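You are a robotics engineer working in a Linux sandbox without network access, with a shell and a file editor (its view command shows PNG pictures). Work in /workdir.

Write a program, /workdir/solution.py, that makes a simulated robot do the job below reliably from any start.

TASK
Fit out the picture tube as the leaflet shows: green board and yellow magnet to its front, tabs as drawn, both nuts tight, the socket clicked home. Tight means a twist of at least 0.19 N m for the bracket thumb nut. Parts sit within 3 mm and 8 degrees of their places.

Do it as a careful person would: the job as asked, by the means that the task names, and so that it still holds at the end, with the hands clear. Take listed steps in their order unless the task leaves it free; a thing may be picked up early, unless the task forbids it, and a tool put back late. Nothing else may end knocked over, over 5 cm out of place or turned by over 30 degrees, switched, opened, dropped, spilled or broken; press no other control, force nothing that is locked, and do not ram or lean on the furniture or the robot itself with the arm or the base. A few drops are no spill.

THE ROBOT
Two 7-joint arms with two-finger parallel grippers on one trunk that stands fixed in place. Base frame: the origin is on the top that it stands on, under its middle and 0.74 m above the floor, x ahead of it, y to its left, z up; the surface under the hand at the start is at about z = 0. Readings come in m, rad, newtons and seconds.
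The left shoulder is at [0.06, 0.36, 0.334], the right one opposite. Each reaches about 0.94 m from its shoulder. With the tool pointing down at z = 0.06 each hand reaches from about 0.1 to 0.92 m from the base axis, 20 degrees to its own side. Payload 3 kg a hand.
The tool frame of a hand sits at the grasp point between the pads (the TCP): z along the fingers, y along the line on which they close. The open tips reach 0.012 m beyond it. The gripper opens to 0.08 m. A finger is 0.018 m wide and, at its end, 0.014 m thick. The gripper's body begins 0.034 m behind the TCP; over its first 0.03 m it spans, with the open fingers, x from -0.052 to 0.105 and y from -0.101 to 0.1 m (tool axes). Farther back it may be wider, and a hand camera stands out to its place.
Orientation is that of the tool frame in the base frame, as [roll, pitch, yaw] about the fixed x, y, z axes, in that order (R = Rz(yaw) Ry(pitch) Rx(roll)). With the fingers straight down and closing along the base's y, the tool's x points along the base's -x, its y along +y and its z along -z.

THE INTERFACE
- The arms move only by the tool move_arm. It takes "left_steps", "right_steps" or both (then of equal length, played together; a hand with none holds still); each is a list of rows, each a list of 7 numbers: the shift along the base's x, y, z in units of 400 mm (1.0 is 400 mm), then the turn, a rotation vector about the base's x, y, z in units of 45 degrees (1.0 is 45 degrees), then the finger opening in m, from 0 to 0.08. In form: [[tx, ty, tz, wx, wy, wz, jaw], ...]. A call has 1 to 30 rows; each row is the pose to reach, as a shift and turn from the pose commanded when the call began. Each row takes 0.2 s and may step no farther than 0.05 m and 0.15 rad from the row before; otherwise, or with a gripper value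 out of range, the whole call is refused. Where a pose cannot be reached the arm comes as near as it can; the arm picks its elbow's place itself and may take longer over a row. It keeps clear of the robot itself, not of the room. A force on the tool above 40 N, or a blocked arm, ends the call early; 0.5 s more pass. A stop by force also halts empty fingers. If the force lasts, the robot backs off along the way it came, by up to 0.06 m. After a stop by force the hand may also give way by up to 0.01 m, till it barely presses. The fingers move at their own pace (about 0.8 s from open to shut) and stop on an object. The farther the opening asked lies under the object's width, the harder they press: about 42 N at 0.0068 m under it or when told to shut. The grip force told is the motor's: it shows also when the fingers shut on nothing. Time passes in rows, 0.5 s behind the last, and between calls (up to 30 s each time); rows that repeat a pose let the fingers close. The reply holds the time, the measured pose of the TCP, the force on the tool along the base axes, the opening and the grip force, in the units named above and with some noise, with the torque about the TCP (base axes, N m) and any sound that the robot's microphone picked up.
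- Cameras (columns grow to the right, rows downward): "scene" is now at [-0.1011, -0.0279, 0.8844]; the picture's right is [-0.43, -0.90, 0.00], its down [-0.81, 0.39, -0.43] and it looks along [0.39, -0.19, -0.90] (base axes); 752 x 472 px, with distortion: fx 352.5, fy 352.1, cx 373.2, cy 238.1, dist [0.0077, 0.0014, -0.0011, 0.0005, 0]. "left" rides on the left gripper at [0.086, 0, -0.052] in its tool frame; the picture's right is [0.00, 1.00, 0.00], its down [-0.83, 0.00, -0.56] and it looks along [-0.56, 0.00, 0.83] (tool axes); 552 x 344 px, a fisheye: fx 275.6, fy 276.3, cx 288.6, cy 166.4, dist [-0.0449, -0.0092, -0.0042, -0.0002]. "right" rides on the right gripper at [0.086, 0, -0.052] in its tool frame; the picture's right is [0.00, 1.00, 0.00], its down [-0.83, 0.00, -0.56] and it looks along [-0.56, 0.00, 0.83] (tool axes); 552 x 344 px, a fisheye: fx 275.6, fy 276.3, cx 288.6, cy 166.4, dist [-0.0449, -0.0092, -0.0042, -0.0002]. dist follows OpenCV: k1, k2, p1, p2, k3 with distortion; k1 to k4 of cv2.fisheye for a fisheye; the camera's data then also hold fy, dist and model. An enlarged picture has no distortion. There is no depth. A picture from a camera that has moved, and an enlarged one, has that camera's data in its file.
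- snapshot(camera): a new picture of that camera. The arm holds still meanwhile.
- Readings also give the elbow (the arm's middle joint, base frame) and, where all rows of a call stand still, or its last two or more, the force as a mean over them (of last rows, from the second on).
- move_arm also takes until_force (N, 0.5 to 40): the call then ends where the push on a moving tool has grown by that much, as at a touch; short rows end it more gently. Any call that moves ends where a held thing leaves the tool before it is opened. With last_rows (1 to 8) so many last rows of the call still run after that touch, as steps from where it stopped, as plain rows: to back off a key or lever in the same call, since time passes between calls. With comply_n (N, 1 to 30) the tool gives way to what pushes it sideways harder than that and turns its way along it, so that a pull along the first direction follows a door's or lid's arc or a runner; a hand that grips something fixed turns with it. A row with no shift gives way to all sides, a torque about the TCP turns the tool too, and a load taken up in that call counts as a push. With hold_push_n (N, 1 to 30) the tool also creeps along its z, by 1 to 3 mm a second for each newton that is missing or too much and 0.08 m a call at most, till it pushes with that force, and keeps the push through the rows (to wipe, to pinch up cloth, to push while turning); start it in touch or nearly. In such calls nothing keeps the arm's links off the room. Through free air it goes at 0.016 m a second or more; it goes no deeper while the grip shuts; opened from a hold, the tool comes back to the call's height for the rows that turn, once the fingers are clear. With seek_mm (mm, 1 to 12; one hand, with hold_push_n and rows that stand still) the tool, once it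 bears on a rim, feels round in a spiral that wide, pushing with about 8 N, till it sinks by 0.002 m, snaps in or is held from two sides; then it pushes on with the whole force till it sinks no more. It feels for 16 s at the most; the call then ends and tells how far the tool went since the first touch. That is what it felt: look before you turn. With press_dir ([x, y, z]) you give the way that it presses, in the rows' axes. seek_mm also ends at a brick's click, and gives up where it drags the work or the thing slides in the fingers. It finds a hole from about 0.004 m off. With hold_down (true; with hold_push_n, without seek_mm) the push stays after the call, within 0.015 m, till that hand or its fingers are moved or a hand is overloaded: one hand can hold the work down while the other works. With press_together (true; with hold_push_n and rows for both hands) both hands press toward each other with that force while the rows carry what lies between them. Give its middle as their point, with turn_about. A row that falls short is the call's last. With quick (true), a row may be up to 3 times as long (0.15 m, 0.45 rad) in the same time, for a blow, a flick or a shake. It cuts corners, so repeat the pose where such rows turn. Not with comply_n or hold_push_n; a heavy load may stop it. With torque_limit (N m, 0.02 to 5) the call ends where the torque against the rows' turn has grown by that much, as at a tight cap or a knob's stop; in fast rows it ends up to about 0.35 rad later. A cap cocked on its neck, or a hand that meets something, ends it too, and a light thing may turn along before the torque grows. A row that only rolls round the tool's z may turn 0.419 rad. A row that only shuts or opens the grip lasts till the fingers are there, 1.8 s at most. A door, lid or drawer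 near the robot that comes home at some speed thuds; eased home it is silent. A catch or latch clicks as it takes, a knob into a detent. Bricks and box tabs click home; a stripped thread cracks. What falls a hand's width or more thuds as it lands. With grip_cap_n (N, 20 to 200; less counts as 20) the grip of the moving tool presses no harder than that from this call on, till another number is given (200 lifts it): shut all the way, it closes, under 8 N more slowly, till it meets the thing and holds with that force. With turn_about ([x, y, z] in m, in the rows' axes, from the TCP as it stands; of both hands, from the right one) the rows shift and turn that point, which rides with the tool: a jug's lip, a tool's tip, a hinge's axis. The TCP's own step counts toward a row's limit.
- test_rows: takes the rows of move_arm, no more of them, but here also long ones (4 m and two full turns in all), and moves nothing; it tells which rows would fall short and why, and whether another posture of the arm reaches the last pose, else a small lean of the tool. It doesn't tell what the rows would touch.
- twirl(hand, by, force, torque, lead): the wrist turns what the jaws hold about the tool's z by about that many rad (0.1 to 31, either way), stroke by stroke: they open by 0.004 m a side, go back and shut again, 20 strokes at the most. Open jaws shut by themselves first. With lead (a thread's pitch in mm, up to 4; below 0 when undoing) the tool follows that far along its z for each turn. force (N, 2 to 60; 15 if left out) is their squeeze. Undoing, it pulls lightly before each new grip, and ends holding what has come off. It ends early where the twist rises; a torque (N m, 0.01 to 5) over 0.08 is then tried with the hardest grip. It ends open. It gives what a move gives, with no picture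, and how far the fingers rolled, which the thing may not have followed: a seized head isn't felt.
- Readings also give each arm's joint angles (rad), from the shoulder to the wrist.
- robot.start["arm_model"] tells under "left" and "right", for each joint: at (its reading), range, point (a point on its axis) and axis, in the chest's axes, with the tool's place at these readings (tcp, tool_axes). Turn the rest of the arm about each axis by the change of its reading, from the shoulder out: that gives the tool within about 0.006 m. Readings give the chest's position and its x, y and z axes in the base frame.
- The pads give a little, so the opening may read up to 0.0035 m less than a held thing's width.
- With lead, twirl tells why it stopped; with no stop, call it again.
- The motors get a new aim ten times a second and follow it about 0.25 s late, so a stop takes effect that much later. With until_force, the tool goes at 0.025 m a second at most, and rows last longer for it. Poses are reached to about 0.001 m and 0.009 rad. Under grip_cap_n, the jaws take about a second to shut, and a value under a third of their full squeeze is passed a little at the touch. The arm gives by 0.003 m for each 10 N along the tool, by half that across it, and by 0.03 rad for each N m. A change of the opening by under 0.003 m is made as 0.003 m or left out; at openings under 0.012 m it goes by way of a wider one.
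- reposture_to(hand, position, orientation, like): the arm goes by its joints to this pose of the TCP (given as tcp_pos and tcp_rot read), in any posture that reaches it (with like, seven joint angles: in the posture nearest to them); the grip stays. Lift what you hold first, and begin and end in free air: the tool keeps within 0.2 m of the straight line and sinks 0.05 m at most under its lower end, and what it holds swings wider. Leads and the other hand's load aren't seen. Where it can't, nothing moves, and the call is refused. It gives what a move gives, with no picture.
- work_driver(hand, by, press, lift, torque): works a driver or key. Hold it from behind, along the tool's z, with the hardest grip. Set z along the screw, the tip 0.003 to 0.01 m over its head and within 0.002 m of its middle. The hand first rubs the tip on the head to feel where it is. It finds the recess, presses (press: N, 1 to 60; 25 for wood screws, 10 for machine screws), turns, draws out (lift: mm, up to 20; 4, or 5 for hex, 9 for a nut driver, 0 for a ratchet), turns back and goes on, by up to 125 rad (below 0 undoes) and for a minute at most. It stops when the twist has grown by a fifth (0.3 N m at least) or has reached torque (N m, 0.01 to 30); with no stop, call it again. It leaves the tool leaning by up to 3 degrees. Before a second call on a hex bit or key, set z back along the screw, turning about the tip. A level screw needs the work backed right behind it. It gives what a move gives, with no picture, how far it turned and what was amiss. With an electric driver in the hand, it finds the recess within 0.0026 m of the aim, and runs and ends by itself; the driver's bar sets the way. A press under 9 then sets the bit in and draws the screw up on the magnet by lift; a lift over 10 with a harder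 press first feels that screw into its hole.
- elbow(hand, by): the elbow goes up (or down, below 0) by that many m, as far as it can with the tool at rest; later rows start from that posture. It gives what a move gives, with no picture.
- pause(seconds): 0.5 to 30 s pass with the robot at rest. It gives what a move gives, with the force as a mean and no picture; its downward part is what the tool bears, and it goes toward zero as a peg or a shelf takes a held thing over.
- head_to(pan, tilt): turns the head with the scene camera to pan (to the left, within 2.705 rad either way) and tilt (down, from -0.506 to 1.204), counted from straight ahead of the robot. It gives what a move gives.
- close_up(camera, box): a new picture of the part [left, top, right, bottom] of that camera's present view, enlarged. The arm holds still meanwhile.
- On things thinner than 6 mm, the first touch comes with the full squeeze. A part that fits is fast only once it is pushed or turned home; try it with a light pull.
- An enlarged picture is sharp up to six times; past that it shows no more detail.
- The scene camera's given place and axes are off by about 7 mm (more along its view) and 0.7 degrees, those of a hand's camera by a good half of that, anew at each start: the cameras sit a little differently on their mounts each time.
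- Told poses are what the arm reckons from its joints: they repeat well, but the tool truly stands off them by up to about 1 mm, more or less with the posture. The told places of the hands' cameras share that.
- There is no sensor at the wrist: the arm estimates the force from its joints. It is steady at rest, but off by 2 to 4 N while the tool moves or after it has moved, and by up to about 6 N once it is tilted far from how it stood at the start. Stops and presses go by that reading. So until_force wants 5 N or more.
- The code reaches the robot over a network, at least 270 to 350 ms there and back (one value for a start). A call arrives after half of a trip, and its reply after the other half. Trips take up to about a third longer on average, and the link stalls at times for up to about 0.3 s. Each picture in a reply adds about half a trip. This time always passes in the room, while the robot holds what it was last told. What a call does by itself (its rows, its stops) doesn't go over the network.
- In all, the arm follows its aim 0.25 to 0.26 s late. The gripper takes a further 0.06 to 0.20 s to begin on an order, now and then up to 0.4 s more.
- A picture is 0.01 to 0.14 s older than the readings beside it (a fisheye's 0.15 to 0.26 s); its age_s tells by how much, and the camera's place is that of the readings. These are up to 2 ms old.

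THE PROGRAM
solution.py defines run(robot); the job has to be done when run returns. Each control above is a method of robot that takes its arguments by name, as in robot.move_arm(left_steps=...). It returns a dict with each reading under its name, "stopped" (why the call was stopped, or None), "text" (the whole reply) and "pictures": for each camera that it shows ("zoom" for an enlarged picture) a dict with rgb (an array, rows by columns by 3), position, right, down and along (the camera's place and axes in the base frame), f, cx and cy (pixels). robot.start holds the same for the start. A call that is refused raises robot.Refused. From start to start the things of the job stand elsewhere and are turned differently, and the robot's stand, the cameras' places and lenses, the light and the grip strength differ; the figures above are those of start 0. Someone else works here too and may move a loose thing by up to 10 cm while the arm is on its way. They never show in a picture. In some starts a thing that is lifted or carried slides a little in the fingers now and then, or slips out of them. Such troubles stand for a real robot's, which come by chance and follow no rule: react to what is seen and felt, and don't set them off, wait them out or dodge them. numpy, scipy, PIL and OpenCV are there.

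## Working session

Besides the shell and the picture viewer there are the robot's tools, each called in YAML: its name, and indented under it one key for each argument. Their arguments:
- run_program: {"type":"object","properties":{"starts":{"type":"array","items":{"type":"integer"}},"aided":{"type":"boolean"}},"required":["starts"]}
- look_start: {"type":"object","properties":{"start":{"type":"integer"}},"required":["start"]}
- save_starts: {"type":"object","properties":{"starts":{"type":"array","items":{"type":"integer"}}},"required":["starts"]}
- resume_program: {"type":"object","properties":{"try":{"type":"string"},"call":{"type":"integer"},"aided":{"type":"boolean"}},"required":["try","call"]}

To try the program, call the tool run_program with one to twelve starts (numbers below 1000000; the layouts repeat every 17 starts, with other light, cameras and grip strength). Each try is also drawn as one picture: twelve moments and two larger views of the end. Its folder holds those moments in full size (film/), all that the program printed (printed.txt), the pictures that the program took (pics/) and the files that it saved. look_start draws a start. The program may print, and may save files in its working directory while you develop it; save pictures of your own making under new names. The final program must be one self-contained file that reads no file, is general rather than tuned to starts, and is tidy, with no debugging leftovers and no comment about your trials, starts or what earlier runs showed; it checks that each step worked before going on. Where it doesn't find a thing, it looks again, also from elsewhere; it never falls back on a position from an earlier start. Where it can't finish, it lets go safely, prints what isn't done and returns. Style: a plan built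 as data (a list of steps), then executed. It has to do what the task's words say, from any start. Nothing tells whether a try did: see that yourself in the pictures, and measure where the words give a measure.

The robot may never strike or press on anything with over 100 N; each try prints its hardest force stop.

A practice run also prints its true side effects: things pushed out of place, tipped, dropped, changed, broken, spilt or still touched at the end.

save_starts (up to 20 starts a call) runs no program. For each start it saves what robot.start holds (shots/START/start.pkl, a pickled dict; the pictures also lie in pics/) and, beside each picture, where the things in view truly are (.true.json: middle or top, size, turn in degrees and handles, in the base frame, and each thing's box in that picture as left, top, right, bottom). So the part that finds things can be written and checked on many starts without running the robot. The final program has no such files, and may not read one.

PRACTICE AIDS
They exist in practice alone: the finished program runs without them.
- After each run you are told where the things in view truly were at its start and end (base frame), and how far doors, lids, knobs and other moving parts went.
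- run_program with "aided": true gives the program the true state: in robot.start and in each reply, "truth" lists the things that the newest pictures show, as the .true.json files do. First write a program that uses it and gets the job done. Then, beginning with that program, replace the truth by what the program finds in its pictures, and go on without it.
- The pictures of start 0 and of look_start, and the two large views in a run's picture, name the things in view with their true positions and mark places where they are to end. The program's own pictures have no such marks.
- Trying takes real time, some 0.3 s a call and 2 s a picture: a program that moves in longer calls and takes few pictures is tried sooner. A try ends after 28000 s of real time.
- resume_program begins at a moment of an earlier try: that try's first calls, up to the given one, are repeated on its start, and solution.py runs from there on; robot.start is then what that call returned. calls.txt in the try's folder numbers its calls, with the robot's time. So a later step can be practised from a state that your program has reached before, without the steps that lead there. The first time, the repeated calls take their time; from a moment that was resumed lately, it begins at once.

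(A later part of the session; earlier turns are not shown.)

```bash
cd /workdir; cat src/a_head.py src/b_kin.py src/c_arm.py
```

```text
"""Fit out the picture tube as its leaflet shows, working with the right arm and its hand camera.

Lengths are in metres and angles in radians, in the robot's base frame. The job is the list PLAN at the end.
"""
from dataclasses import dataclass, replace
from itertools import chain, islice

import cv2
import numpy as np
from scipy import ndimage
from scipy.spatial.transform import Rotation

MM = 0.001
DEG = np.pi / 180
UP = np.array([0.0, 0.0, 1.0])


class Failed(Exception):
    """A step did not work."""


class NoWay(Failed):
    """The arm has no free way to a pose."""


class Bumped(Failed):
    """The arm met something."""


def wrap(angle, period=2 * np.pi):
    return (angle + period / 2) % period - period / 2


def heading(azimuth):
    return np.array([np.cos(azimuth), np.sin(azimuth), 0.0])


def azimuth_of(vector):
    return np.arctan2(vector[1], vector[0])


def pose(position=(0, 0, 0), turn=(0, 0, 0)):
    """A 4x4 pose from a position and a rotation vector."""
    T = np.eye(4)
    T[:3, :3] = Rotation.from_rotvec(turn).as_matrix()
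    T[:3, 3] = position
    return T


def level(position, azimuth=0.0):
    return pose(position, (0, 0, azimuth))


def shifted(T, shift):
    return pose(shift) @ T


def apply(T, points):
    return points @ T[:3, :3].T + T[:3, 3]


def turn_between(A, B):
    """The rotation vector, in base axes, that takes the axes of A to those of B."""
    return Rotation.from_matrix(B[:3, :3] @ A[:3, :3].T).as_rotvec()


def tool_pose(position, azimuth, lean=0.0):
    """Fingers down with the camera toward `azimuth`; `lean` tips the wrist away from the camera."""
    T = pose(position)
    T[:3, 0] = heading(azimuth) * np.cos(lean) + UP * np.sin(lean)
    T[:3, 2] = heading(azimuth) * np.sin(lean) - UP * np.cos(lean)
    T[:3, 1] = np.cross(T[:3, 2], T[:3, 0])
    return T


# ---------------------------------------------------------------- the arm's shape

UPPER_ARM, FOREARM, ELBOW_OFFSET, WRIST_OFFSET, WRIST_TO_TCP = 0.316, 0.384, 0.0825, 0.088, 0.207
LINKS = [(0, 0, 0), (0, 0, -1), (0, UPPER_ARM, 1), (ELBOW_OFFSET, 0, 1), (-ELBOW_OFFSET, FOREARM, -1),
         (0, 0, 1), (WRIST_OFFSET, 0, 1)]                   # offset, length and twist in quarter turns
BALLS = np.array([                                          # link, centre in that link's frame, radius
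    (0, 0, 0, -.16, .058), (0, 0, -.01, -.11, .06), (0, 0, -.04, -.06, .058), (0, 0, -.03, 0, .056),
    (0, 0, -.075, 0, .056), (1, 0, 0, .03, .056), (1, 0, 0, .075, .056), (1, 0, -.06, .04, .058),
    (1, 0, -.11, .01, .06), (1, 0, -.16, 0, .058), (2, 0, 0, -.1, .06), (2, .02, .02, -.055, .055),
    (2, .0825, .02, 0, .055), (2, .0825, .058, 0, .054), (3, 0, 0, .02, .055), (3, 0, 0, .058, .054),
    (3, -.06, .055, .02, .055), (3, -.0825, .1, 0, .06), (4, 0, 0, -.23, .06), (4, 0, .03, -.18, .05),
    (4, 0, .07, -.13, .035), (4, 0, .085, -.08, .035), (4, 0, .08, 0, .052), (4, 0, .03, 0, .052),
    (5, 0, 0, .005, .05), (5, .045, 0, 0, .048), (5, .088, .035, 0, .047), (5, .088, -.01, 0, .047),
    (6, 0, 0, .075, .046)])
BALL_LINK, BALL_RADIUS = BALLS[:, 0].astype(int), BALLS[:, 4]
PALM = 0.034                                                # from the TCP back to the gripper's body
SELF_GAP = 0.022                                            # what the arm itself keeps from the robot's body
PAD_MIDDLE = 0.003                                          # from the TCP on to the middle of the pads


def box_points(xs, ys, zs, step):
    """Points on the surface of a box."""
    axes = [np.linspace(a, b, max(2, int(np.ceil(abs(b - a) / step)) + 1)) for a, b in (xs, ys, zs)]
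    grid = np.stack(np.meshgrid(*axes, indexing="ij"), -1)
    outer = np.ones(grid.shape[:3], bool)
    outer[1:-1, 1:-1, 1:-1] = False
    return grid[outer]


HAND_BOXES = np.array([[(-.032, .032), (-.102, .102), (-.058, -PALM)], [(-.032, .032), (-.102, .102), (-.115, -.08)],
                       [(-.052, -.036), (-.016, .016), (-.11, -.044)], [(.074, .108), (-.015, .015), (-.08, -.044)],
                       [(.035, .085), (-.007, .007), (-.12, -.085)]])
HAND_BODY = np.vstack([box_points(*box, step) for box, step in zip(HAND_BOXES, (.0125, .035, .016, .016, .02))])
FINGER = np.vstack([box_points((-.009, .009), (0, .014), (-.006, .011), .009),
                    box_points((-.0105, .0105), (.008, .027), (-.03, -.02), .011)])


def hand_points(jaw, load=None):
    """Points on the hand, and on what it holds, in the tool frame."""
    finger = FINGER + (0, jaw / 2, 0)
    return np.vstack([HAND_BODY, finger, finger * (1, -1, 1)] + ([] if load is None else [load]))


class Kinematics:
    """Joint readings to poses and back, for one arm."""

    def __init__(self, start, hand):
        model = start["arm_model"][hand]
        side = 1 if hand == "right" else -1
        self.shoulder = np.array(model["point"][0]) + start["chest position"]
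        self.low, self.high = np.array(model["range"]).T
        self.sign = np.array([side, 1, side, -1, side, -1, side])
        self.zero = np.array([0, 0, 0, 0, 0, np.pi, 0])
        self.mount, self.flange = pose(self.shoulder), level((0, 0, WRIST_TO_TCP), np.pi)
        self.joints = [pose((offset, 0, 0), (twist * np.pi / 2, 0, 0)) for offset, _, twist in LINKS]

    def frames(self, joints):
        """The seven link frames and the tool frame, for each row of joint readings."""
        angles = np.atleast_2d(joints) * self.sign + self.zero
        T, out = self.mount, []
        for (_, length, _), joint, angle in zip(LINKS, self.joints, angles.T):
            spin = np.tile(np.eye(4), (len(angle), 1, 1))
            spin[:, 0, 0] = spin[:, 1, 1] = np.cos(angle)
            spin[:, 1, 0], spin[:, 0, 1], spin[:, 2, 3] = np.sin(angle), -np.sin(angle), length
            T = T @ joint @ spin
            out.append(T)
        return np.stack(out + [T @ self.flange], 1)

    def tool(self, joints):
        return self.frames(joints)[0, 7]

    def margin(self, joints):
        return np.minimum(joints - self.low, self.high - joints).min(-1)

    def postures(self, T):
        """Postures within the joints' ranges that put the tool at T: closest together where the range runs out."""
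        def dot(a, b):
            return (a * b).sum(-1)

        def mix(angle, a, b):
            return np.cos(angle)[:, None] * a + np.sin(angle)[:, None] * b

        upper, fore = np.hypot(UPPER_ARM, ELBOW_OFFSET), np.hypot(FOREARM, ELBOW_OFFSET)
        bends = np.arctan2(ELBOW_OFFSET, UPPER_ARM), np.arctan2(ELBOW_OFFSET, FOREARM)
        t7 = np.arange(self.low[6], self.high[6], 0.008) * self.sign[6]
        x6, y6 = mix(t7, -T[:3, 0], T[:3, 1]), -T[:3, 2]
        reach = T[:3, 3] + WRIST_TO_TCP * y6 - WRIST_OFFSET * x6 - self.shoulder
        d = np.sqrt(dot(reach, reach))
        out = []
        with np.errstate(invalid="ignore"):
            t4 = np.arccos((upper ** 2 + fore ** 2 - d ** 2) / (2 * upper * fore)) - np.pi - sum(bends)
            cone = np.arccos((fore ** 2 + d ** 2 - upper ** 2) / (2 * fore * d)) + bends[1]
            a, b = dot(x6, reach) / d, dot(y6, reach) / d
            for branch in (1, -1):
                t6 = (np.arctan2(a, b) + branch * np.arccos(np.cos(cone) / np.hypot(a, b)) + 1) % (2 * np.pi) - 1
                z5, x5 = mix(t6, y6, x6), mix(t6, x6, -y6)
                x4 = dot(reach, z5)[:, None] * z5 - reach
                x4 /= np.sqrt(dot(x4, x4))[:, None]
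                t5 = np.arctan2(-dot(x4, np.cross(z5, x5)), dot(x4, x5))
                x3, z3 = mix(t4, x4, -z5), mix(t4, z5, x4)
                for flip in (1, -1):
                    t1, t2 = np.arctan2(flip * z3[:, 1], flip * z3[:, 0]), flip * np.arccos(z3[:, 2])
                    ahead = np.c_[np.cos(t1), np.sin(t1), 0 * t1]
                    t3 = np.arctan2(dot(x3, np.cross(UP, ahead)), dot(x3, mix(t2, ahead, -UP)))
                    out.append((np.c_[t1, t2, t3, t4, t5, t6, t7] - self.zero) * self.sign)
            out = np.vstack(out)
            out = out[self.margin(out) > 0.01]
        way = np.cumsum(abs(np.diff(out, axis=0, prepend=9)).max(1) / np.clip(self.margin(out), 0.03, 0.2))
        return out[np.diff(way.astype(int), prepend=-1) > 0]


# ---------------------------------------------------------------- the room

class Pillar:
    """An upright cylinder that stands on the bench."""

    def __init__(self, centre, radius, top):
        self.centre, self.radius, self.top = np.array(centre[:2], float), radius, top

    def distance(self, p):
        return np.maximum(np.hypot(p[..., 0] - self.centre[0], p[..., 1] - self.centre[1]) - self.radius,
                          p[..., 2] - self.top)


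class Block:
    """A level box that stands on the bench, or hangs over it from the height `bottom` on."""

    def __init__(self, centre, azimuth, half, top, bottom=-np.inf):
        self.centre, self.half, self.top, self.bottom = np.array(centre[:2], float), half, top, bottom
        self.cos, self.sin, self.radius = np.cos(azimuth), np.sin(azimuth), np.hypot(*half)

    def distance(self, p):
        dx, dy, z = p[..., 0] - self.centre[0], p[..., 1] - self.centre[1], p[..., 2]
        x, y = dx * self.cos + dy * self.sin, dy * self.cos - dx * self.sin
        return np.maximum(np.maximum(abs(x) - self.half[0], abs(y) - self.half[1]), np.maximum(z - self.top, self.bottom - z))


def nearest(obstacles, points, radii=0.0, within=0.06):
    """For each row of points, the least gap to the obstacles, up to `within`."""
    gap = np.full(len(points), within)
    flat, reach = points.reshape(-1, 3), within + np.max(radii)
    low, high = flat.min(0) - reach, flat.max(0) + reach
    for o in obstacles:
        if o.top > low[2] and np.all(o.centre + o.radius > low[:2]) and np.all(o.centre - o.radius < high[:2]):
            gap = np.minimum(gap, (o.distance(points) - radii).min(1))
    return gap


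class Space:
    """Gaps between the right arm and the room or the robot, and paths that keep them."""

    def __init__(self, kin):
        self.kin, self.random = kin, np.random.default_rng(1)
        foot = kin.shoulder[:2]
        self.body = [Pillar(foot, .068, .14), Block(foot - (.068, 0), 0, (.078, .082), .02),
                     Block(foot - (.07, 0), 0, (.07, .07), .14), Block(foot * (1, -1) + (.1, 0), 0, (.35, .12), 1.1),
                     Pillar((0, 0), .032, .02), Block((-.04, 0), 0, (.076, .01), .088), Pillar((-.02, 0), .03, 1.1)]
        self.room = []

    def hand_gaps(self, tools, hand):
        """For each tool pose, the hand's least gaps to the room and to the robot's fixed body, and its height."""
        points = hand @ tools[:, :3, :3].transpose(0, 2, 1) + tools[:, None, :3, 3]
        room = np.minimum(nearest(self.room, points), points[:, :len(HAND_BODY), 2].min(1) + .003)
        return room, nearest(self.body, points), points[..., 2].min(1)

    def arm_gaps(self, joints):
        """For each posture, the links' least gaps to the room and to the robot."""
        F = self.kin.frames(joints)
        balls = (F[:, BALL_LINK, :3, :3] @ BALLS[:, 1:4, None])[..., 0] + F[:, BALL_LINK][..., :3, 3]
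        moving, outer, inner = BALL_LINK >= 2, BALL_LINK >= 4, BALL_LINK <= 1
        room = np.minimum(nearest(self.room, balls[:, moving], BALL_RADIUS[moving]),
                          (balls[:, moving, 2] - BALL_RADIUS[moving]).min(1))
        apart = np.linalg.norm(balls[:, outer, None] - balls[:, None, inner], axis=-1)
        own = np.minimum(nearest(self.body, balls[:, moving], BALL_RADIUS[moving]),
                         (apart - BALL_RADIUS[outer, None] - BALL_RADIUS[inner]).min((1, 2)))
        near = inner | (BALL_LINK == 4)
        local = (balls[:, near] - F[:, 7, None, :3, 3]) @ F[:, 7, :3, :3]
        outside = np.maximum(HAND_BOXES[:, :, 0] - local[:, :, None], local[:, :, None] - HAND_BOXES[:, :, 1])
        apart = np.linalg.norm(np.maximum(outside, 0), axis=-1).min(2) - BALL_RADIUS[near]
        return room, np.minimum(own, apart.min(1))

    def gaps(self, joints, hand):
        """Least gaps to the room and to the robot, and the height of the hand's lowest point."""
        room, own, height = self.hand_gaps(self.kin.frames(joints)[:, 7], hand)
        return (*np.minimum((room, own), self.arm_gaps(joints)), height)

    def path(self, start, goal, hand):
        """Postures from start to goal with free straight joint moves between them, or None."""
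        ends = np.array(self.gaps([start, goal], hand)).min(1)
        floor = np.array([0, SELF_GAP, 0])
        need = np.minimum((.018, .033, .045), ends - 0.2 * abs(ends - floor) - 0.5 * MM)
        lean = min(np.cos(55 * DEG), -self.kin.frames([start, goal])[:, 7, 2, 2].max() - 0.02)

        def free(a, b):
            q = np.linspace(a, b, int(abs(b - a).max() / 0.035) + 2)[1:]
            for some in (q[::-5], q):
                if (-self.kin.frames(some)[:, 7, 2, 2]).min() < lean:
                    return False
                if np.any(np.array(self.gaps(some, hand)).min(1) < need):
                    return False
            return True

        if free(start, goal):
            return [start, goal]
        trees = [[(start, None)], [(goal, None)]]
        for k in range(900):
            aim = self.sample(start, goal, k)
            reached = []
            for tree in (trees[k % 2], trees[1 - k % 2]):
                node = min(tree, key=lambda n: joint_distance(n[0], aim))
                for _ in range(8):
                    span = abs(aim - node[0]).max()
                    q = node[0] + (aim - node[0]) * min(1, 0.4 / max(span, 1e-9))
                    if span < 1e-9 or not free(node[0], q):
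                        break
                    node = (q, node)
                    tree.append(node)
                reached.append(node)
                if len(reached) == 1:
                    aim = node[0]
            if abs(reached[0][0] - reached[1][0]).max() < 1e-9:
                halves = [unroll(n) for n in (reached if k % 2 == 0 else reached[::-1])]
                return self.shorten(halves[0][::-1] + halves[1][1:], free)
        return None

    def sample(self, start, goal, k):
        """A posture to grow the search toward: mostly one with the tool down, above the way."""
        a, b = self.kin.tool(start), self.kin.tool(goal)
        t = self.random.choice([0, 1, self.random.random()])
        between, spread = start + t * (goal - start), min(0.2, 0.04 + k * 0.002)
        if k % 4 < 3:
            place = a[:3, 3] + t * (b[:3, 3] - a[:3, 3]) + self.random.normal(0, spread, 3) * (1, 1, 0)
            place[2] += self.random.uniform(0, 0.25)
            T = self.kin.tool(between) if k % 4 else tool_pose(place, self.random.uniform(-np.pi, np.pi))
            q = self.kin.postures(pose(place, self.random.normal(0, 0.2, 3)) @ pose(-T[:3, 3]) @ T)
            q = q[self.kin.margin(q) > 0.04]
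            if len(q):
                return q[np.argmin(joint_distance(q, between) + self.random.uniform(0, 8 * spread, len(q)))]
        return np.clip(between + self.random.normal(0, 4 * spread, 7), self.kin.low + 0.04, self.kin.high - 0.04)

    def shorten(self, path, free):
        for _ in range(2):
            short, i = [path[0]], 0
            while i < len(path) - 1:
                i = next(j for j in range(len(path) - 1, i, -1) if j == i + 1 or free(path[i], path[j]))
                short.append(path[i])
            path = [q for a, b in zip(short, short[1:]) for q in np.linspace(a, b, 4, endpoint=False)] + short[-1:]
            path.reverse()
        return short[::-1]


def joint_distance(a, b):
    return np.linalg.norm((a - b) * (1, 1, 1, 1, .7, .7, .35), axis=-1)


def unroll(node):
    return [] if node is None else [node[0]] + unroll(node[1])


# ---------------------------------------------------------------- driving the arm

class Arm:
    """The right arm: its last readings, straight moves, and free moves by its joints."""

    def __init__(self, robot):
        self.robot = robot
        self.kin = Kinematics(robot.start, "right")
        self.space = Space(self.kin)
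        self.jaw, self.load = 0.08, None
        self.note(robot.start)

    def note(self, reply):
        self.T = pose(reply["right_tcp_pos"], Rotation.from_euler("xyz", reply["right_tcp_rot"]).as_rotvec())
        self.joints = np.array(reply["right_joint angles"])
        self.width, self.squeeze = reply["right_width"], reply["right_gripper_force"]
        self.force = np.array(reply.get("right_mean force", reply["right_contact_force"]))
        self.stopped = reply["stopped"]
        return reply

    def play(self, rows, **options):
        """Run rows of (shift, turn, opening), given from the present pose."""
        steps = [[*map(float, np.r_[np.array(shift) / 0.4, np.array(turn) / (np.pi / 4), jaw])]
                 for shift, turn, jaw in rows]
        self.jaw = rows[-1][2]
        return self.note(self.robot.move_arm(right_steps=steps, **options))

    def glide(self, goal, step=0.03, **options):
        """Move the tool in a straight line to the pose `goal`."""
        shift, turn = goal[:3, 3] - self.T[:3, 3], turn_between(self.T, goal)
        n = int(np.clip(np.ceil(max(np.linalg.norm(shift) / step, np.linalg.norm(turn) / 0.12)), 1, 30))
        return self.play([(shift * t, turn * t, self.jaw) for t in np.arange(1, n + 1) / n], **options)

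    def lower(self, goal, step=.003, **options):
        """Move the tool straight down to the pose `goal`, making good any offset sideways in the first row."""
        shift, turn = goal[:3, 3] - self.T[:3, 3], turn_between(self.T, goal)
        n = int(np.clip(np.ceil(abs(shift[2]) / step), 1, 30))
        return self.play([(shift * (1, 1, t), turn, self.jaw) for t in np.arange(1, n + 1) / n], **options)

    def nudge(self, shift, **options):
        return self.glide(shifted(self.T, shift), **options)

    def set_jaw(self, opening, **options):
        return self.play([((0, 0, 0), (0, 0, 0), opening)] * 2, **options)

    def shut(self, opening):
        """Shut the fingers on a part; where a soft one halts them at another opening, they take it anew."""
        self.set_jaw(opening)
        for _ in range(4):
            if self.stopped:
                self.set_jaw(min(0.08, self.width + .008))
                self.set_jaw(opening)

    def hop(self, joints, splits=2):
        """One move by the joints; where it is refused, it is tried in halves."""
        T = self.kin.tool(joints)
        try:
            self.note(self.robot.reposture_to(hand="right", position=T[:3, 3].tolist(), like=joints.tolist(),
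                                              orientation=Rotation.from_matrix(T[:3, :3]).as_euler("xyz").tolist()))
        except self.robot.Refused:
            if not splits:
                raise
            self.hop((self.joints + joints) / 2, splits - 1)
            if not self.stopped:
                self.hop(joints, splits - 1)

    def hops(self, a, b):
        """Cut a straight joint move into hops on which the tool keeps near a straight line."""
        way = self.kin.frames(np.linspace(a, b, 9))[:, 7, :3, 3]
        bow = np.linalg.norm(way - np.linspace(way[0], way[-1], 9), axis=1).max()
        if bow < 0.08 and min(way[0, 2], way[-1, 2]) - way[:, 2].min() < 0.02 and abs(b - a)[:6].max() < 1.7:
            return [b]
        return self.hops(a, (a + b) / 2) + self.hops((a + b) / 2, b)

    def travel(self, goal):
        """Go to the posture `goal` through free air; after a touch, go back and give that way up."""
        for _ in range(5):
            path = self.space.path(self.joints, goal, hand_points(max(self.jaw, self.width), self.load))
            if path is None:
                break
            try:
                for q in [q for a, b in zip(path, path[1:]) for q in self.hops(a, b)]:
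                    before = self.joints
                    self.hop(q)
                    if self.stopped:
                        why = self.stopped
                        self.hop(before)
                        raise Bumped(why)
                    if abs(self.joints - q).max() > 0.3:
                        break
                else:
                    return
            except self.robot.Refused:
                continue
        raise NoWay("no free way for the arm")

    def course(self, poses, hand, near=None, keep=3):
        """The easiest postures at the first of `poses` from which the others follow smoothly: [(score, joints)].

        The score is the least room that the way leaves to the joints' ends, the robot and the things around.
        """
        room, own, _ = self.space.hand_gaps(np.array(poses), hand)
        limit, layers = min(0.2, (room.min() - .0015) * 25, (own.min() - SELF_GAP) * 11), []
        for T in poses:
            q = self.kin.postures(T) if limit > 0 else []
            if not len(q):
                return []
            room, own = self.space.arm_gaps(q)
            layers.append((q, np.minimum(np.min([(room - .006) * 7, (own - SELF_GAP) * 11, self.kin.margin(q)], 0), limit)))
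        q, score = layers[-1]
        for before, here in layers[-2::-1]:
            close = abs(before[:, None] - q[None]).max(-1) < 0.5
            q, score = before, np.minimum(here, np.where(close, score, -1).max(1))
        q, score = q[score > 0], score[score > 0]
        score = score + 0.1 * self.kin.margin(q)
        if near is not None:
            score = score - 0.012 * joint_distance(q, near)
        found = []
        for k in np.argsort(-score):
            if len(found) < keep and all(joint_distance(q[k], other) > 1 for _, other in found):
                found.append((score[k], q[k]))
        return found

    def reach(self, poses):
        """Go to the first of `poses`, in a posture from which the others can follow."""
        for _, joints in self.course(poses, hand_points(max(self.jaw, self.width)), self.joints):
            try:
                return self.travel(joints)
            except NoWay:
                continue
        raise NoWay("the arm can't get there")
```

```bash
cd /workdir; cat src/d_parts.py src/e_view.py
```

```text
# ---------------------------------------------------------------- the things

def circle(radius, height, facing=0, centre=(0, 0)):
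    """Edge points round a level circle, each as (place, direction, way it faces): up, out (1) or in (-1)."""
    angles = np.linspace(0, 2 * np.pi, max(6, int(2 * np.pi * radius / (1.5 * MM))), endpoint=False)
    out = np.c_[np.cos(angles), np.sin(angles), 0 * angles]
    return np.stack([out * radius + (*centre, height), np.cross(UP, out), facing * out + (0 if facing else UP)], 1)


def oblong(back, front, half, height, facing=0, step=MM, sides=4):
    """Edge points round a level oblong; with three sides, the back is left out."""
    corners, edges = np.array([(back, -half, height), (front, -half, height), (front, half, height), (back, half, height)]), []
    for a, b in zip(corners[:sides], np.roll(corners, -1, 0)):
        length = np.linalg.norm(b - a)
        along = (b - a) / length
        edges += [(a + along * s, along, np.cross(along, UP) if facing else UP)
                  for s in np.arange(step, length - step / 2, step)]
    return np.array(edges)


def ring(radius, height, lip=.0116):
    """The edges of a ring whose bore is chamfered to fit the tube's neck."""
    return [circle(radius, height), circle(lip, height), circle(.0105, height - MM),
            circle(radius, 0, 1), circle(.0105, MM, -1)]


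# Colours are ranges of log(red / green) and log(blue / green), counted from those of the bench.
BENCH = ((-.09, .085), (-.075, .055))
GREY = ((.07, .28), (0, .27))
BEIGE = ((.12, .27), (-.03, .11))
BRASS = ((.07, .46), (-.8, .26))
RUST = ((.45, 1.1), (-.35, .08))
BROWN = ((.22, 1.3), (-.9, .18))
SCARLET = ((.45, 2.5), (-.2, .35))
AZURE = ((-.8, .15), (.35, 1.3))


@dataclass(frozen=True)
class Nose:
    """A tab, board or magnet that stands out along a part's x; `tint` is the way its colour differs from the bench."""
    reach: float
    half: float
    bottom: float
    top: float
    tint: tuple


@dataclass(frozen=True, eq=False)
class Part:
    """A part's frame sits in the middle of its underside, with x along its nose or length."""
    name: str
    radius: float                   # half the width at which it is gripped
    height: float
    rims: list                      # its edges, without those of the nose
    face: float                     # a radius at which its top shows its colour
    colour: tuple
    nose: Nose = None
    foot: float = 0.0               # radius at the underside, where that is wider
    grip_height: float = 0.0        # least height of the pads' middle over the underside
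    symmetry: int = 0               # how many turns look alike; 0 where any does
    lies_at: tuple = (0.0,)         # heights at which its underside may lie
    free: float = np.pi             # how far the closing line may turn from square to the nose
    squeeze: float = 0.0            # the opening to ask for when gripping it

    def opening(self):
        return 2 * self.radius + .016

    def edges(self):
        n = self.nose
        return np.vstack(self.rims + [oblong(self.radius, n.reach, n.half, z, z < n.top, sides=3)
                                      for z in ((n.top, n.bottom) if n else ())])

    def outline(self):
        """Points on the part, in its own frame."""
        if self is BRACKET:
            return box_points((-.078, .078), (-.019, .019), (0, self.height), .02)
        rim = np.array([heading(a) for a in np.arange(12) * np.pi / 6])
        points = [rim * max(self.radius, self.foot), rim * self.radius + UP * self.height]
        if self.nose:
            n = self.nose
            points.append(box_points((self.radius, n.reach), (-n.half, n.half), (0, n.top), 1))
        return np.vstack(points)

    def obstacles(self, T):
        top = T[2, 3] + self.height
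        if self is BRACKET:
            return [Block(T[:3, 3], azimuth_of(T[:3, 0]), (.078, .019), top)]
        found = [Pillar(T[:3, 3], max(self.radius, self.foot), top)]
        if self.nose:
            middle = apply(T, np.array([self.nose.reach / 2, 0, 0]))
            found.append(Block(middle, azimuth_of(T[:3, 0]), (self.nose.reach / 2, self.nose.half), top))
        return found


REST_TOP, REST_HALF = .014, (.045, .022)                    # the wooden rest under the bracket
CUSHION = Part("rubber cushion ring", .021, .008, ring(.0208, .008, .01185), .0165, RUST, squeeze=.039)
YOKE = Part("deflection yoke", .023, .032, [circle(.0231, .032), circle(.0106, .032)], .017, GREY,
            Nose(.028, .012, .015, .029, (-1, -1)), foot=.027, grip_height=.027, symmetry=1, free=38 * DEG)
BRACKET = Part("yoke bracket", .019, .005,
               [oblong(-.078, .078, .019, .005, step=2.5 * MM), oblong(-.078, .078, .019, 0, 1, step=5 * MM),
                circle(.01125, .005), circle(.004, .005, 0, (-.066, 0)), circle(.004, .005, 0, (.066, 0))],
               .015, GREY, grip_height=.005, symmetry=2, lies_at=(REST_TOP, 0.0), free=DEG)
NUT = Part("bracket thumb nut", .013, .014, [circle(.01255, .014), circle(.01255, 0, 1)] + 4 * [circle(.00345, .014)],
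           .008, BRASS, grip_height=.012)
RED = Part("red centring ring", .017, .008, ring(.017, .008), .0143, SCARLET,
           Nose(.031, .005, .0005, .0075, (1, 0)), symmetry=1, free=44 * DEG)
BLUE = replace(RED, name="blue centring ring", colour=AZURE, nose=replace(RED.nose, tint=(0, 1)))
MAGNET = Part("focus magnet", .0225, .014, ring(.0224, .0135, .01155) + [circle(.0219, .014)], .017, GREY)
TRAP = Part("ion trap", .0145, .010, ring(.0143, .010), .013, BRASS,
            Nose(.0251, .0079, .0005, .0095, (.3, -1)), symmetry=1, free=26 * DEG)
SOCKET = Part("neck socket", .013, .018, [circle(.01105, .018), circle(.0129, .0165), circle(.0129, 0, 1)]
              + [circle(r, .018, 0, heading(k * np.pi / 4)[:2] * .0075) for k in range(8) for r in (.0008, .0016)],
              .0045, BROWN, grip_height=.016, symmetry=8)

# The tube's frame sits on the bench under the neck, with x to its front.
STAND = np.vstack([oblong(-.058, .058, .080, .008, step=3 * MM), oblong(-.058, .058, .080, 0, 1, step=6 * MM)])
STAND_FACE = oblong(-.053, .053, .072, .008, step=.01)[:, 0]
ANODE = box_points((.034, .040), (-.004, .004), (.045, .045), .003)                 # the red spot on its front
CAP = np.vstack([circle(.00985, 0), circle(.00885, 0)])
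PINS = np.array([heading(k * np.pi / 4) * .00525 for k in (0, 2, 3, 4, 5, 6, 7)])
NECK_RADIUS, CAP_TOP, PIN_TOP = .010, .164, .172
POST_SPAN, POST_TOP, STUD_TOP = .066, .108, .130
THREAD_START = .120                 # where the underside of a nut comes to rest before it is turned
HOVER = .06                         # how far over a part the hand comes and goes


def tube_obstacles(T):
    """The bare tube on its stand."""
    turn, centre = azimuth_of(T[:3, 0]), T[:3, 3]
    found = [Block(centre, turn, (.058, .080), .008), Block(centre, turn, (.044, .057), .038),
             Block(centre, turn, (.034, .044), .055), Pillar(centre, .022, .068),
             Pillar(centre, NECK_RADIUS, CAP_TOP), Pillar(centre, .006, PIN_TOP)]
    for side in (-1, 1):
        post = apply(T, np.array([0, side * POST_SPAN, 0]))
        found += [Pillar(post, .0055, POST_TOP), Pillar(post, .003, STUD_TOP)]
    return found


@dataclass(eq=False)
class Thing:
    """A part and where it was last seen."""
    part: Part
    T: np.ndarray

# ---------------------------------------------------------------- pictures

FAINT = 0.3                         # the step in tone for each pixel that counts half as an edge


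class View:
    """A picture with its camera; `mount` corrects the camera's told pose."""

    def __init__(self, picture, mount=np.eye(4)):
        self.rgb = picture["rgb"].astype(np.float32)
        self.focal = np.array([picture["f"], picture.get("fy", picture["f"])])
        self.centre, self.bend = np.array([picture["cx"], picture["cy"]]), picture.get("dist")
        axes = Rotation.from_matrix(np.c_[picture["right"], picture["down"], picture["along"]])
        self.told = pose(picture["position"], axes.as_rotvec())
        self.T = self.told @ mount
        self.tone = cv2.GaussianBlur(np.sqrt(self.rgb + 4), (0, 0), 0.7)

    def project(self, points):
        """Pixels of points in the base frame."""
        p = (points - self.T[:3, 3]) @ self.T[:3, :3]
        if self.bend is None:
            return self.centre + self.focal * p[..., :2] / np.maximum(p[..., 2:], 1e-6)
        off = np.hypot(p[..., :1], p[..., 1:2]) + 1e-12
        angle = np.arctan2(off, p[..., 2:])
        bent = angle * np.polyval([*self.bend[::-1], 1], np.minimum(angle, 1.2) ** 2)
        return self.centre + self.focal * p[..., :2] * bent / off

    def inside(self, pixels, border=2):
        return np.all((pixels > border) & (pixels < np.array(self.rgb.shape[1::-1]) - 1 - border), -1)

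    def scale(self, point):
        """Pixels for each metre at a point."""
        across = np.cross(point - self.T[:3, 3], self.T[:3, 1])
        return np.linalg.norm(self.project(point + MM * across / np.linalg.norm(across)) - self.project(point)) / MM

    def chroma(self, points):
        return chroma_of(sample(self.rgb, self.project(points)))

    def aim(self, height=0.0):
        """The point at a height that shows in the middle of the picture (of a fisheye: on its axis)."""
        ray = np.zeros(2) if self.bend is not None else (np.array(self.rgb.shape[1::-1]) / 2 - self.centre) / self.focal
        ray = self.T[:3, :3] @ np.r_[ray, 1]
        return self.T[:3, 3] + ray * (height - self.T[2, 3]) / ray[2]


def chroma_of(rgb):
    """Log ratios of red and of blue to green."""
    logs = np.log(rgb + 3)
    return logs[..., [0, 2]] - logs[..., 1:2]


def within(chroma, colour):
    return np.all((chroma > np.array(colour)[:, 0]) & (chroma < np.array(colour)[:, 1]), -1)


def sample(image, pixels):
    """The image's values at an array of pixel positions."""
    rows = np.clip(pixels, -9, 9999).astype(np.float32).reshape(len(pixels), -1, 2)
    values = cv2.remap(image, rows, None, cv2.INTER_LINEAR, borderMode=cv2.BORDER_REPLICATE)
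    return values.reshape(pixels.shape[:-1] + image.shape[2:])


def plane(centre, reach, step):
    """A level square grid of points; its rows run along y and its columns along x."""
    ticks = np.arange(-np.ceil(reach / step), np.ceil(reach / step) + 1) * step
    return np.stack(np.broadcast_arrays(ticks[None], ticks[:, None], 0), -1) + centre


def edge_peaks(view, edges, T, reach):
    """Where the picture has an edge across each edge point, within `reach` pixels.

    Gives the points that face the camera, their normals in the picture, the pixels found and a weight for each.
    """
    sight = apply(np.linalg.inv(T), view.T[:3, 3]) - edges[:, 0]
    edges = edges[(sight * edges[:, 2]).sum(1) > np.minimum(0.1 * np.linalg.norm(sight, axis=1), sight[:, 2] - MM)]
    pixels = view.project(apply(T, edges[:, 0]))
    tangent = view.project(apply(T, edges[:, 0] + 0.1 * MM * edges[:, 1])) - pixels
    tangent /= np.linalg.norm(tangent, axis=1, keepdims=True)
    normal = tangent[:, ::-1] * (1, -1)
    offsets = np.arange(-np.ceil(reach) - 1.5, np.ceil(reach) + 1.6, 0.5)
    line = pixels[:, None] + offsets[:, None] * normal[:, None]
    profile = sum(sample(view.tone, line + k * tangent[:, None]) for k in (-1, 0, 1)) / 3
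    slope, offsets = np.linalg.norm(profile[:, 2:] - profile[:, :-2], axis=-1), offsets[2:-2]
    before, here, after = slope[:, :-2], slope[:, 1:-1], slope[:, 2:]
    strength = np.where((here >= before) & (here > after), here ** 2 / (here ** 2 + FAINT ** 2), 0)
    k = np.arange(len(here)), np.argmax(strength * here ** 0.3 * np.exp(-(offsets / reach) ** 2), axis=1)
    between = np.clip((after - before)[k] / np.maximum(2 * here - before - after, 1e-6)[k], -1, 1) / 4
    return edges[:, 0], normal, pixels + (offsets[k[1]] + between)[:, None] * normal, strength[k] * view.inside(pixels)


def fit_edges(views, edges, T, slack, reach, marks=None):
    """Move a shape from T till its edges lie on those in the pictures: (pose, share of the edges that were found).

    `slack` tells how far it may be off along and about its own axes (0 holds it); six more numbers free the
    camera's mount likewise, and the views are then left corrected. The edges may at first be `reach` off.
    `marks` gives for each view a point of the shape and its pixel.
    """
    slack = np.r_[slack, np.zeros(12 - len(slack))]
    free, middle = slack > 0, edges[:, 0].mean(0)
    cameras, scales = [v.T for v in views], np.array([v.scale(apply(T, middle)) for v in views])

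    def move(x):
        d = np.zeros(12)
        d[free] = x * slack[free]
        for view, camera in zip(views, cameras):
            view.T = camera @ pose(d[6:9], d[9:])
        return T @ pose(middle + d[:3], d[3:6]) @ pose(-middle)

    def misses(x):
        at = move(x)
        return np.concatenate([((v.project(apply(at, points)) - found) * normal).sum(1)
                               for v, (points, normal, found, _) in zip(views, peaks)]
                              + [v.project(apply(at, point)) - found for v, (point, found) in zip(views, marks or [])])

    x = np.zeros(free.sum())
    for narrow in (1, 1, .6, .4, .25, .15, .15):
        at, widths = move(x), np.maximum(1.5, reach * narrow * scales)
        peaks = [edge_peaks(v, edges, at, width) for v, width in zip(views, widths)]
        counts = [len(p[3]) for p in peaks]
        strength, widths = np.concatenate([p[3] for p in peaks]), np.repeat(widths, counts)
        for _ in range(3):
            miss = misses(x)
            weights = np.full(len(miss), 4.0)
            weights[:len(widths)] = np.sqrt(strength / (widths ** 2 + (2.5 * miss[:len(widths)]) ** 2))
            J = np.array([misses(x + 1e-3 * e) - miss for e in np.eye(len(x))]) * weights / 1e-3
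            x = x - np.linalg.solve(J @ J.T + np.eye(len(x)), J @ (miss * weights) + x)
    close = np.exp(-(misses(x)[:len(widths)] / np.repeat(np.maximum(1, 0.3 * MM * scales), counts)) ** 2)
    return move(x), (strength * close).mean()


def edge_field(view, grid, step):
    """The direction of the edges on a level grid, as complex numbers of twice their angle and of size up to 1."""
    pixels = view.project(grid)
    blur = max(0.3, 0.45 * step * view.scale(grid.mean((0, 1))))
    flat = sample(cv2.GaussianBlur(view.tone, (0, 0), blur), pixels)
    slope = cv2.Sobel(flat, -1, 1, 0, scale=1 / 8) + 1j * cv2.Sobel(flat, -1, 0, 1, scale=1 / 8)
    power = (abs(slope) ** 2).sum(-1)
    faint = FAINT * min(1, step * view.scale(grid.mean((0, 1))))
    return (slope ** 2).sum(-1) / (power + 0.5 * cv2.GaussianBlur(power, (0, 0), 2) + faint ** 2) * view.inside(pixels)


def match_edges(field, edges, step, turn=0):
    """For each place on the grid of an edge field, how well the edges match there, seen from above."""
    place, along = (np.exp(1j * turn) * (edges[:, k, 0] + 1j * edges[:, k, 1]) for k in (0, 1))
    size = int(abs(place).max() / step) + 2
    kernel = np.zeros((2 * size + 1,) * 2, complex)
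    np.add.at(kernel, tuple(np.rint(v / step).astype(int) + size for v in (place.imag, place.real)), -along ** 2)
    return sum(cv2.filter2D(np.float32(f(field)), -1, np.float32(f(kernel))) for f in (np.real, np.imag)) / len(edges)


def search_edges(view, edges, centre, reach, step, turns=(0,), keep=4):
    """Level poses at the height of `centre` in which the shape's topmost edges best match the picture."""
    height = edges[:, 0, 2].max()
    edges = edges[edges[:, 0, 2] > height - 1.6 * MM]
    grid = plane(centre + UP * height, reach + np.linalg.norm(edges[:, 0, :2], axis=1).max(), step)
    field = edge_field(view, grid, step)
    best, turned = np.zeros(field.shape), np.zeros(field.shape)
    for turn in turns:
        match = match_edges(field, edges, step, turn)
        turned, best = np.where(match > best, turn, turned), np.maximum(match, best)
    near = abs(grid[..., :2] - centre[:2]).max(-1) <= reach
    rows, columns = np.nonzero((best == ndimage.maximum_filter(best, 5)) & near & (best > 0.1))
    order = np.argsort(-best[rows, columns])[:keep]
    return [level(grid[r, c] - UP * height, turned[r, c]) for r, c in zip(rows[order], columns[order])]


def find_pins(view, tube, reach):
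    """The middle of the tips of the tube's pins, within `reach` of where the pose `tube` has it, or None.

    The tips show as bright spots, unless they lie in the shade; the cap's rim below them is a second cue.
    """
    step, middle = 0.125 * MM, apply(tube, UP * PIN_TOP)
    grid = plane(middle, reach + .013, step)
    flat = cv2.GaussianBlur(sample(view.tone.mean(-1), view.project(grid)), (0, 0), 3.2)
    (yy, xy), xx = np.gradient(np.gradient(flat, axis=0)), np.gradient(np.gradient(flat, axis=1), axis=1)
    spots = np.sqrt(np.maximum(-(xx + yy) / 2 - np.hypot((xx - yy) / 2, xy), 0) / 0.05)
    match = np.mean([np.roll(np.tanh(spots), (-round(y / step), -round(x / step)), (0, 1))
                     for x, y, _ in PINS @ tube[:3, :3].T], 0)
    rim = match_edges(edge_field(view, grid + UP * (CAP_TOP - PIN_TOP), step), CAP, step)
    match = np.where(np.linalg.norm(grid - middle, axis=-1) < reach, match + 0.5 * rim, 0)
    best = np.unravel_index(match.argmax(), match.shape)
    rival = match[np.linalg.norm(grid - grid[best], axis=-1) > 1.5 * MM].max()
    return grid[best] if match[best] > max(0.6, 1.3 * rival) else None
```

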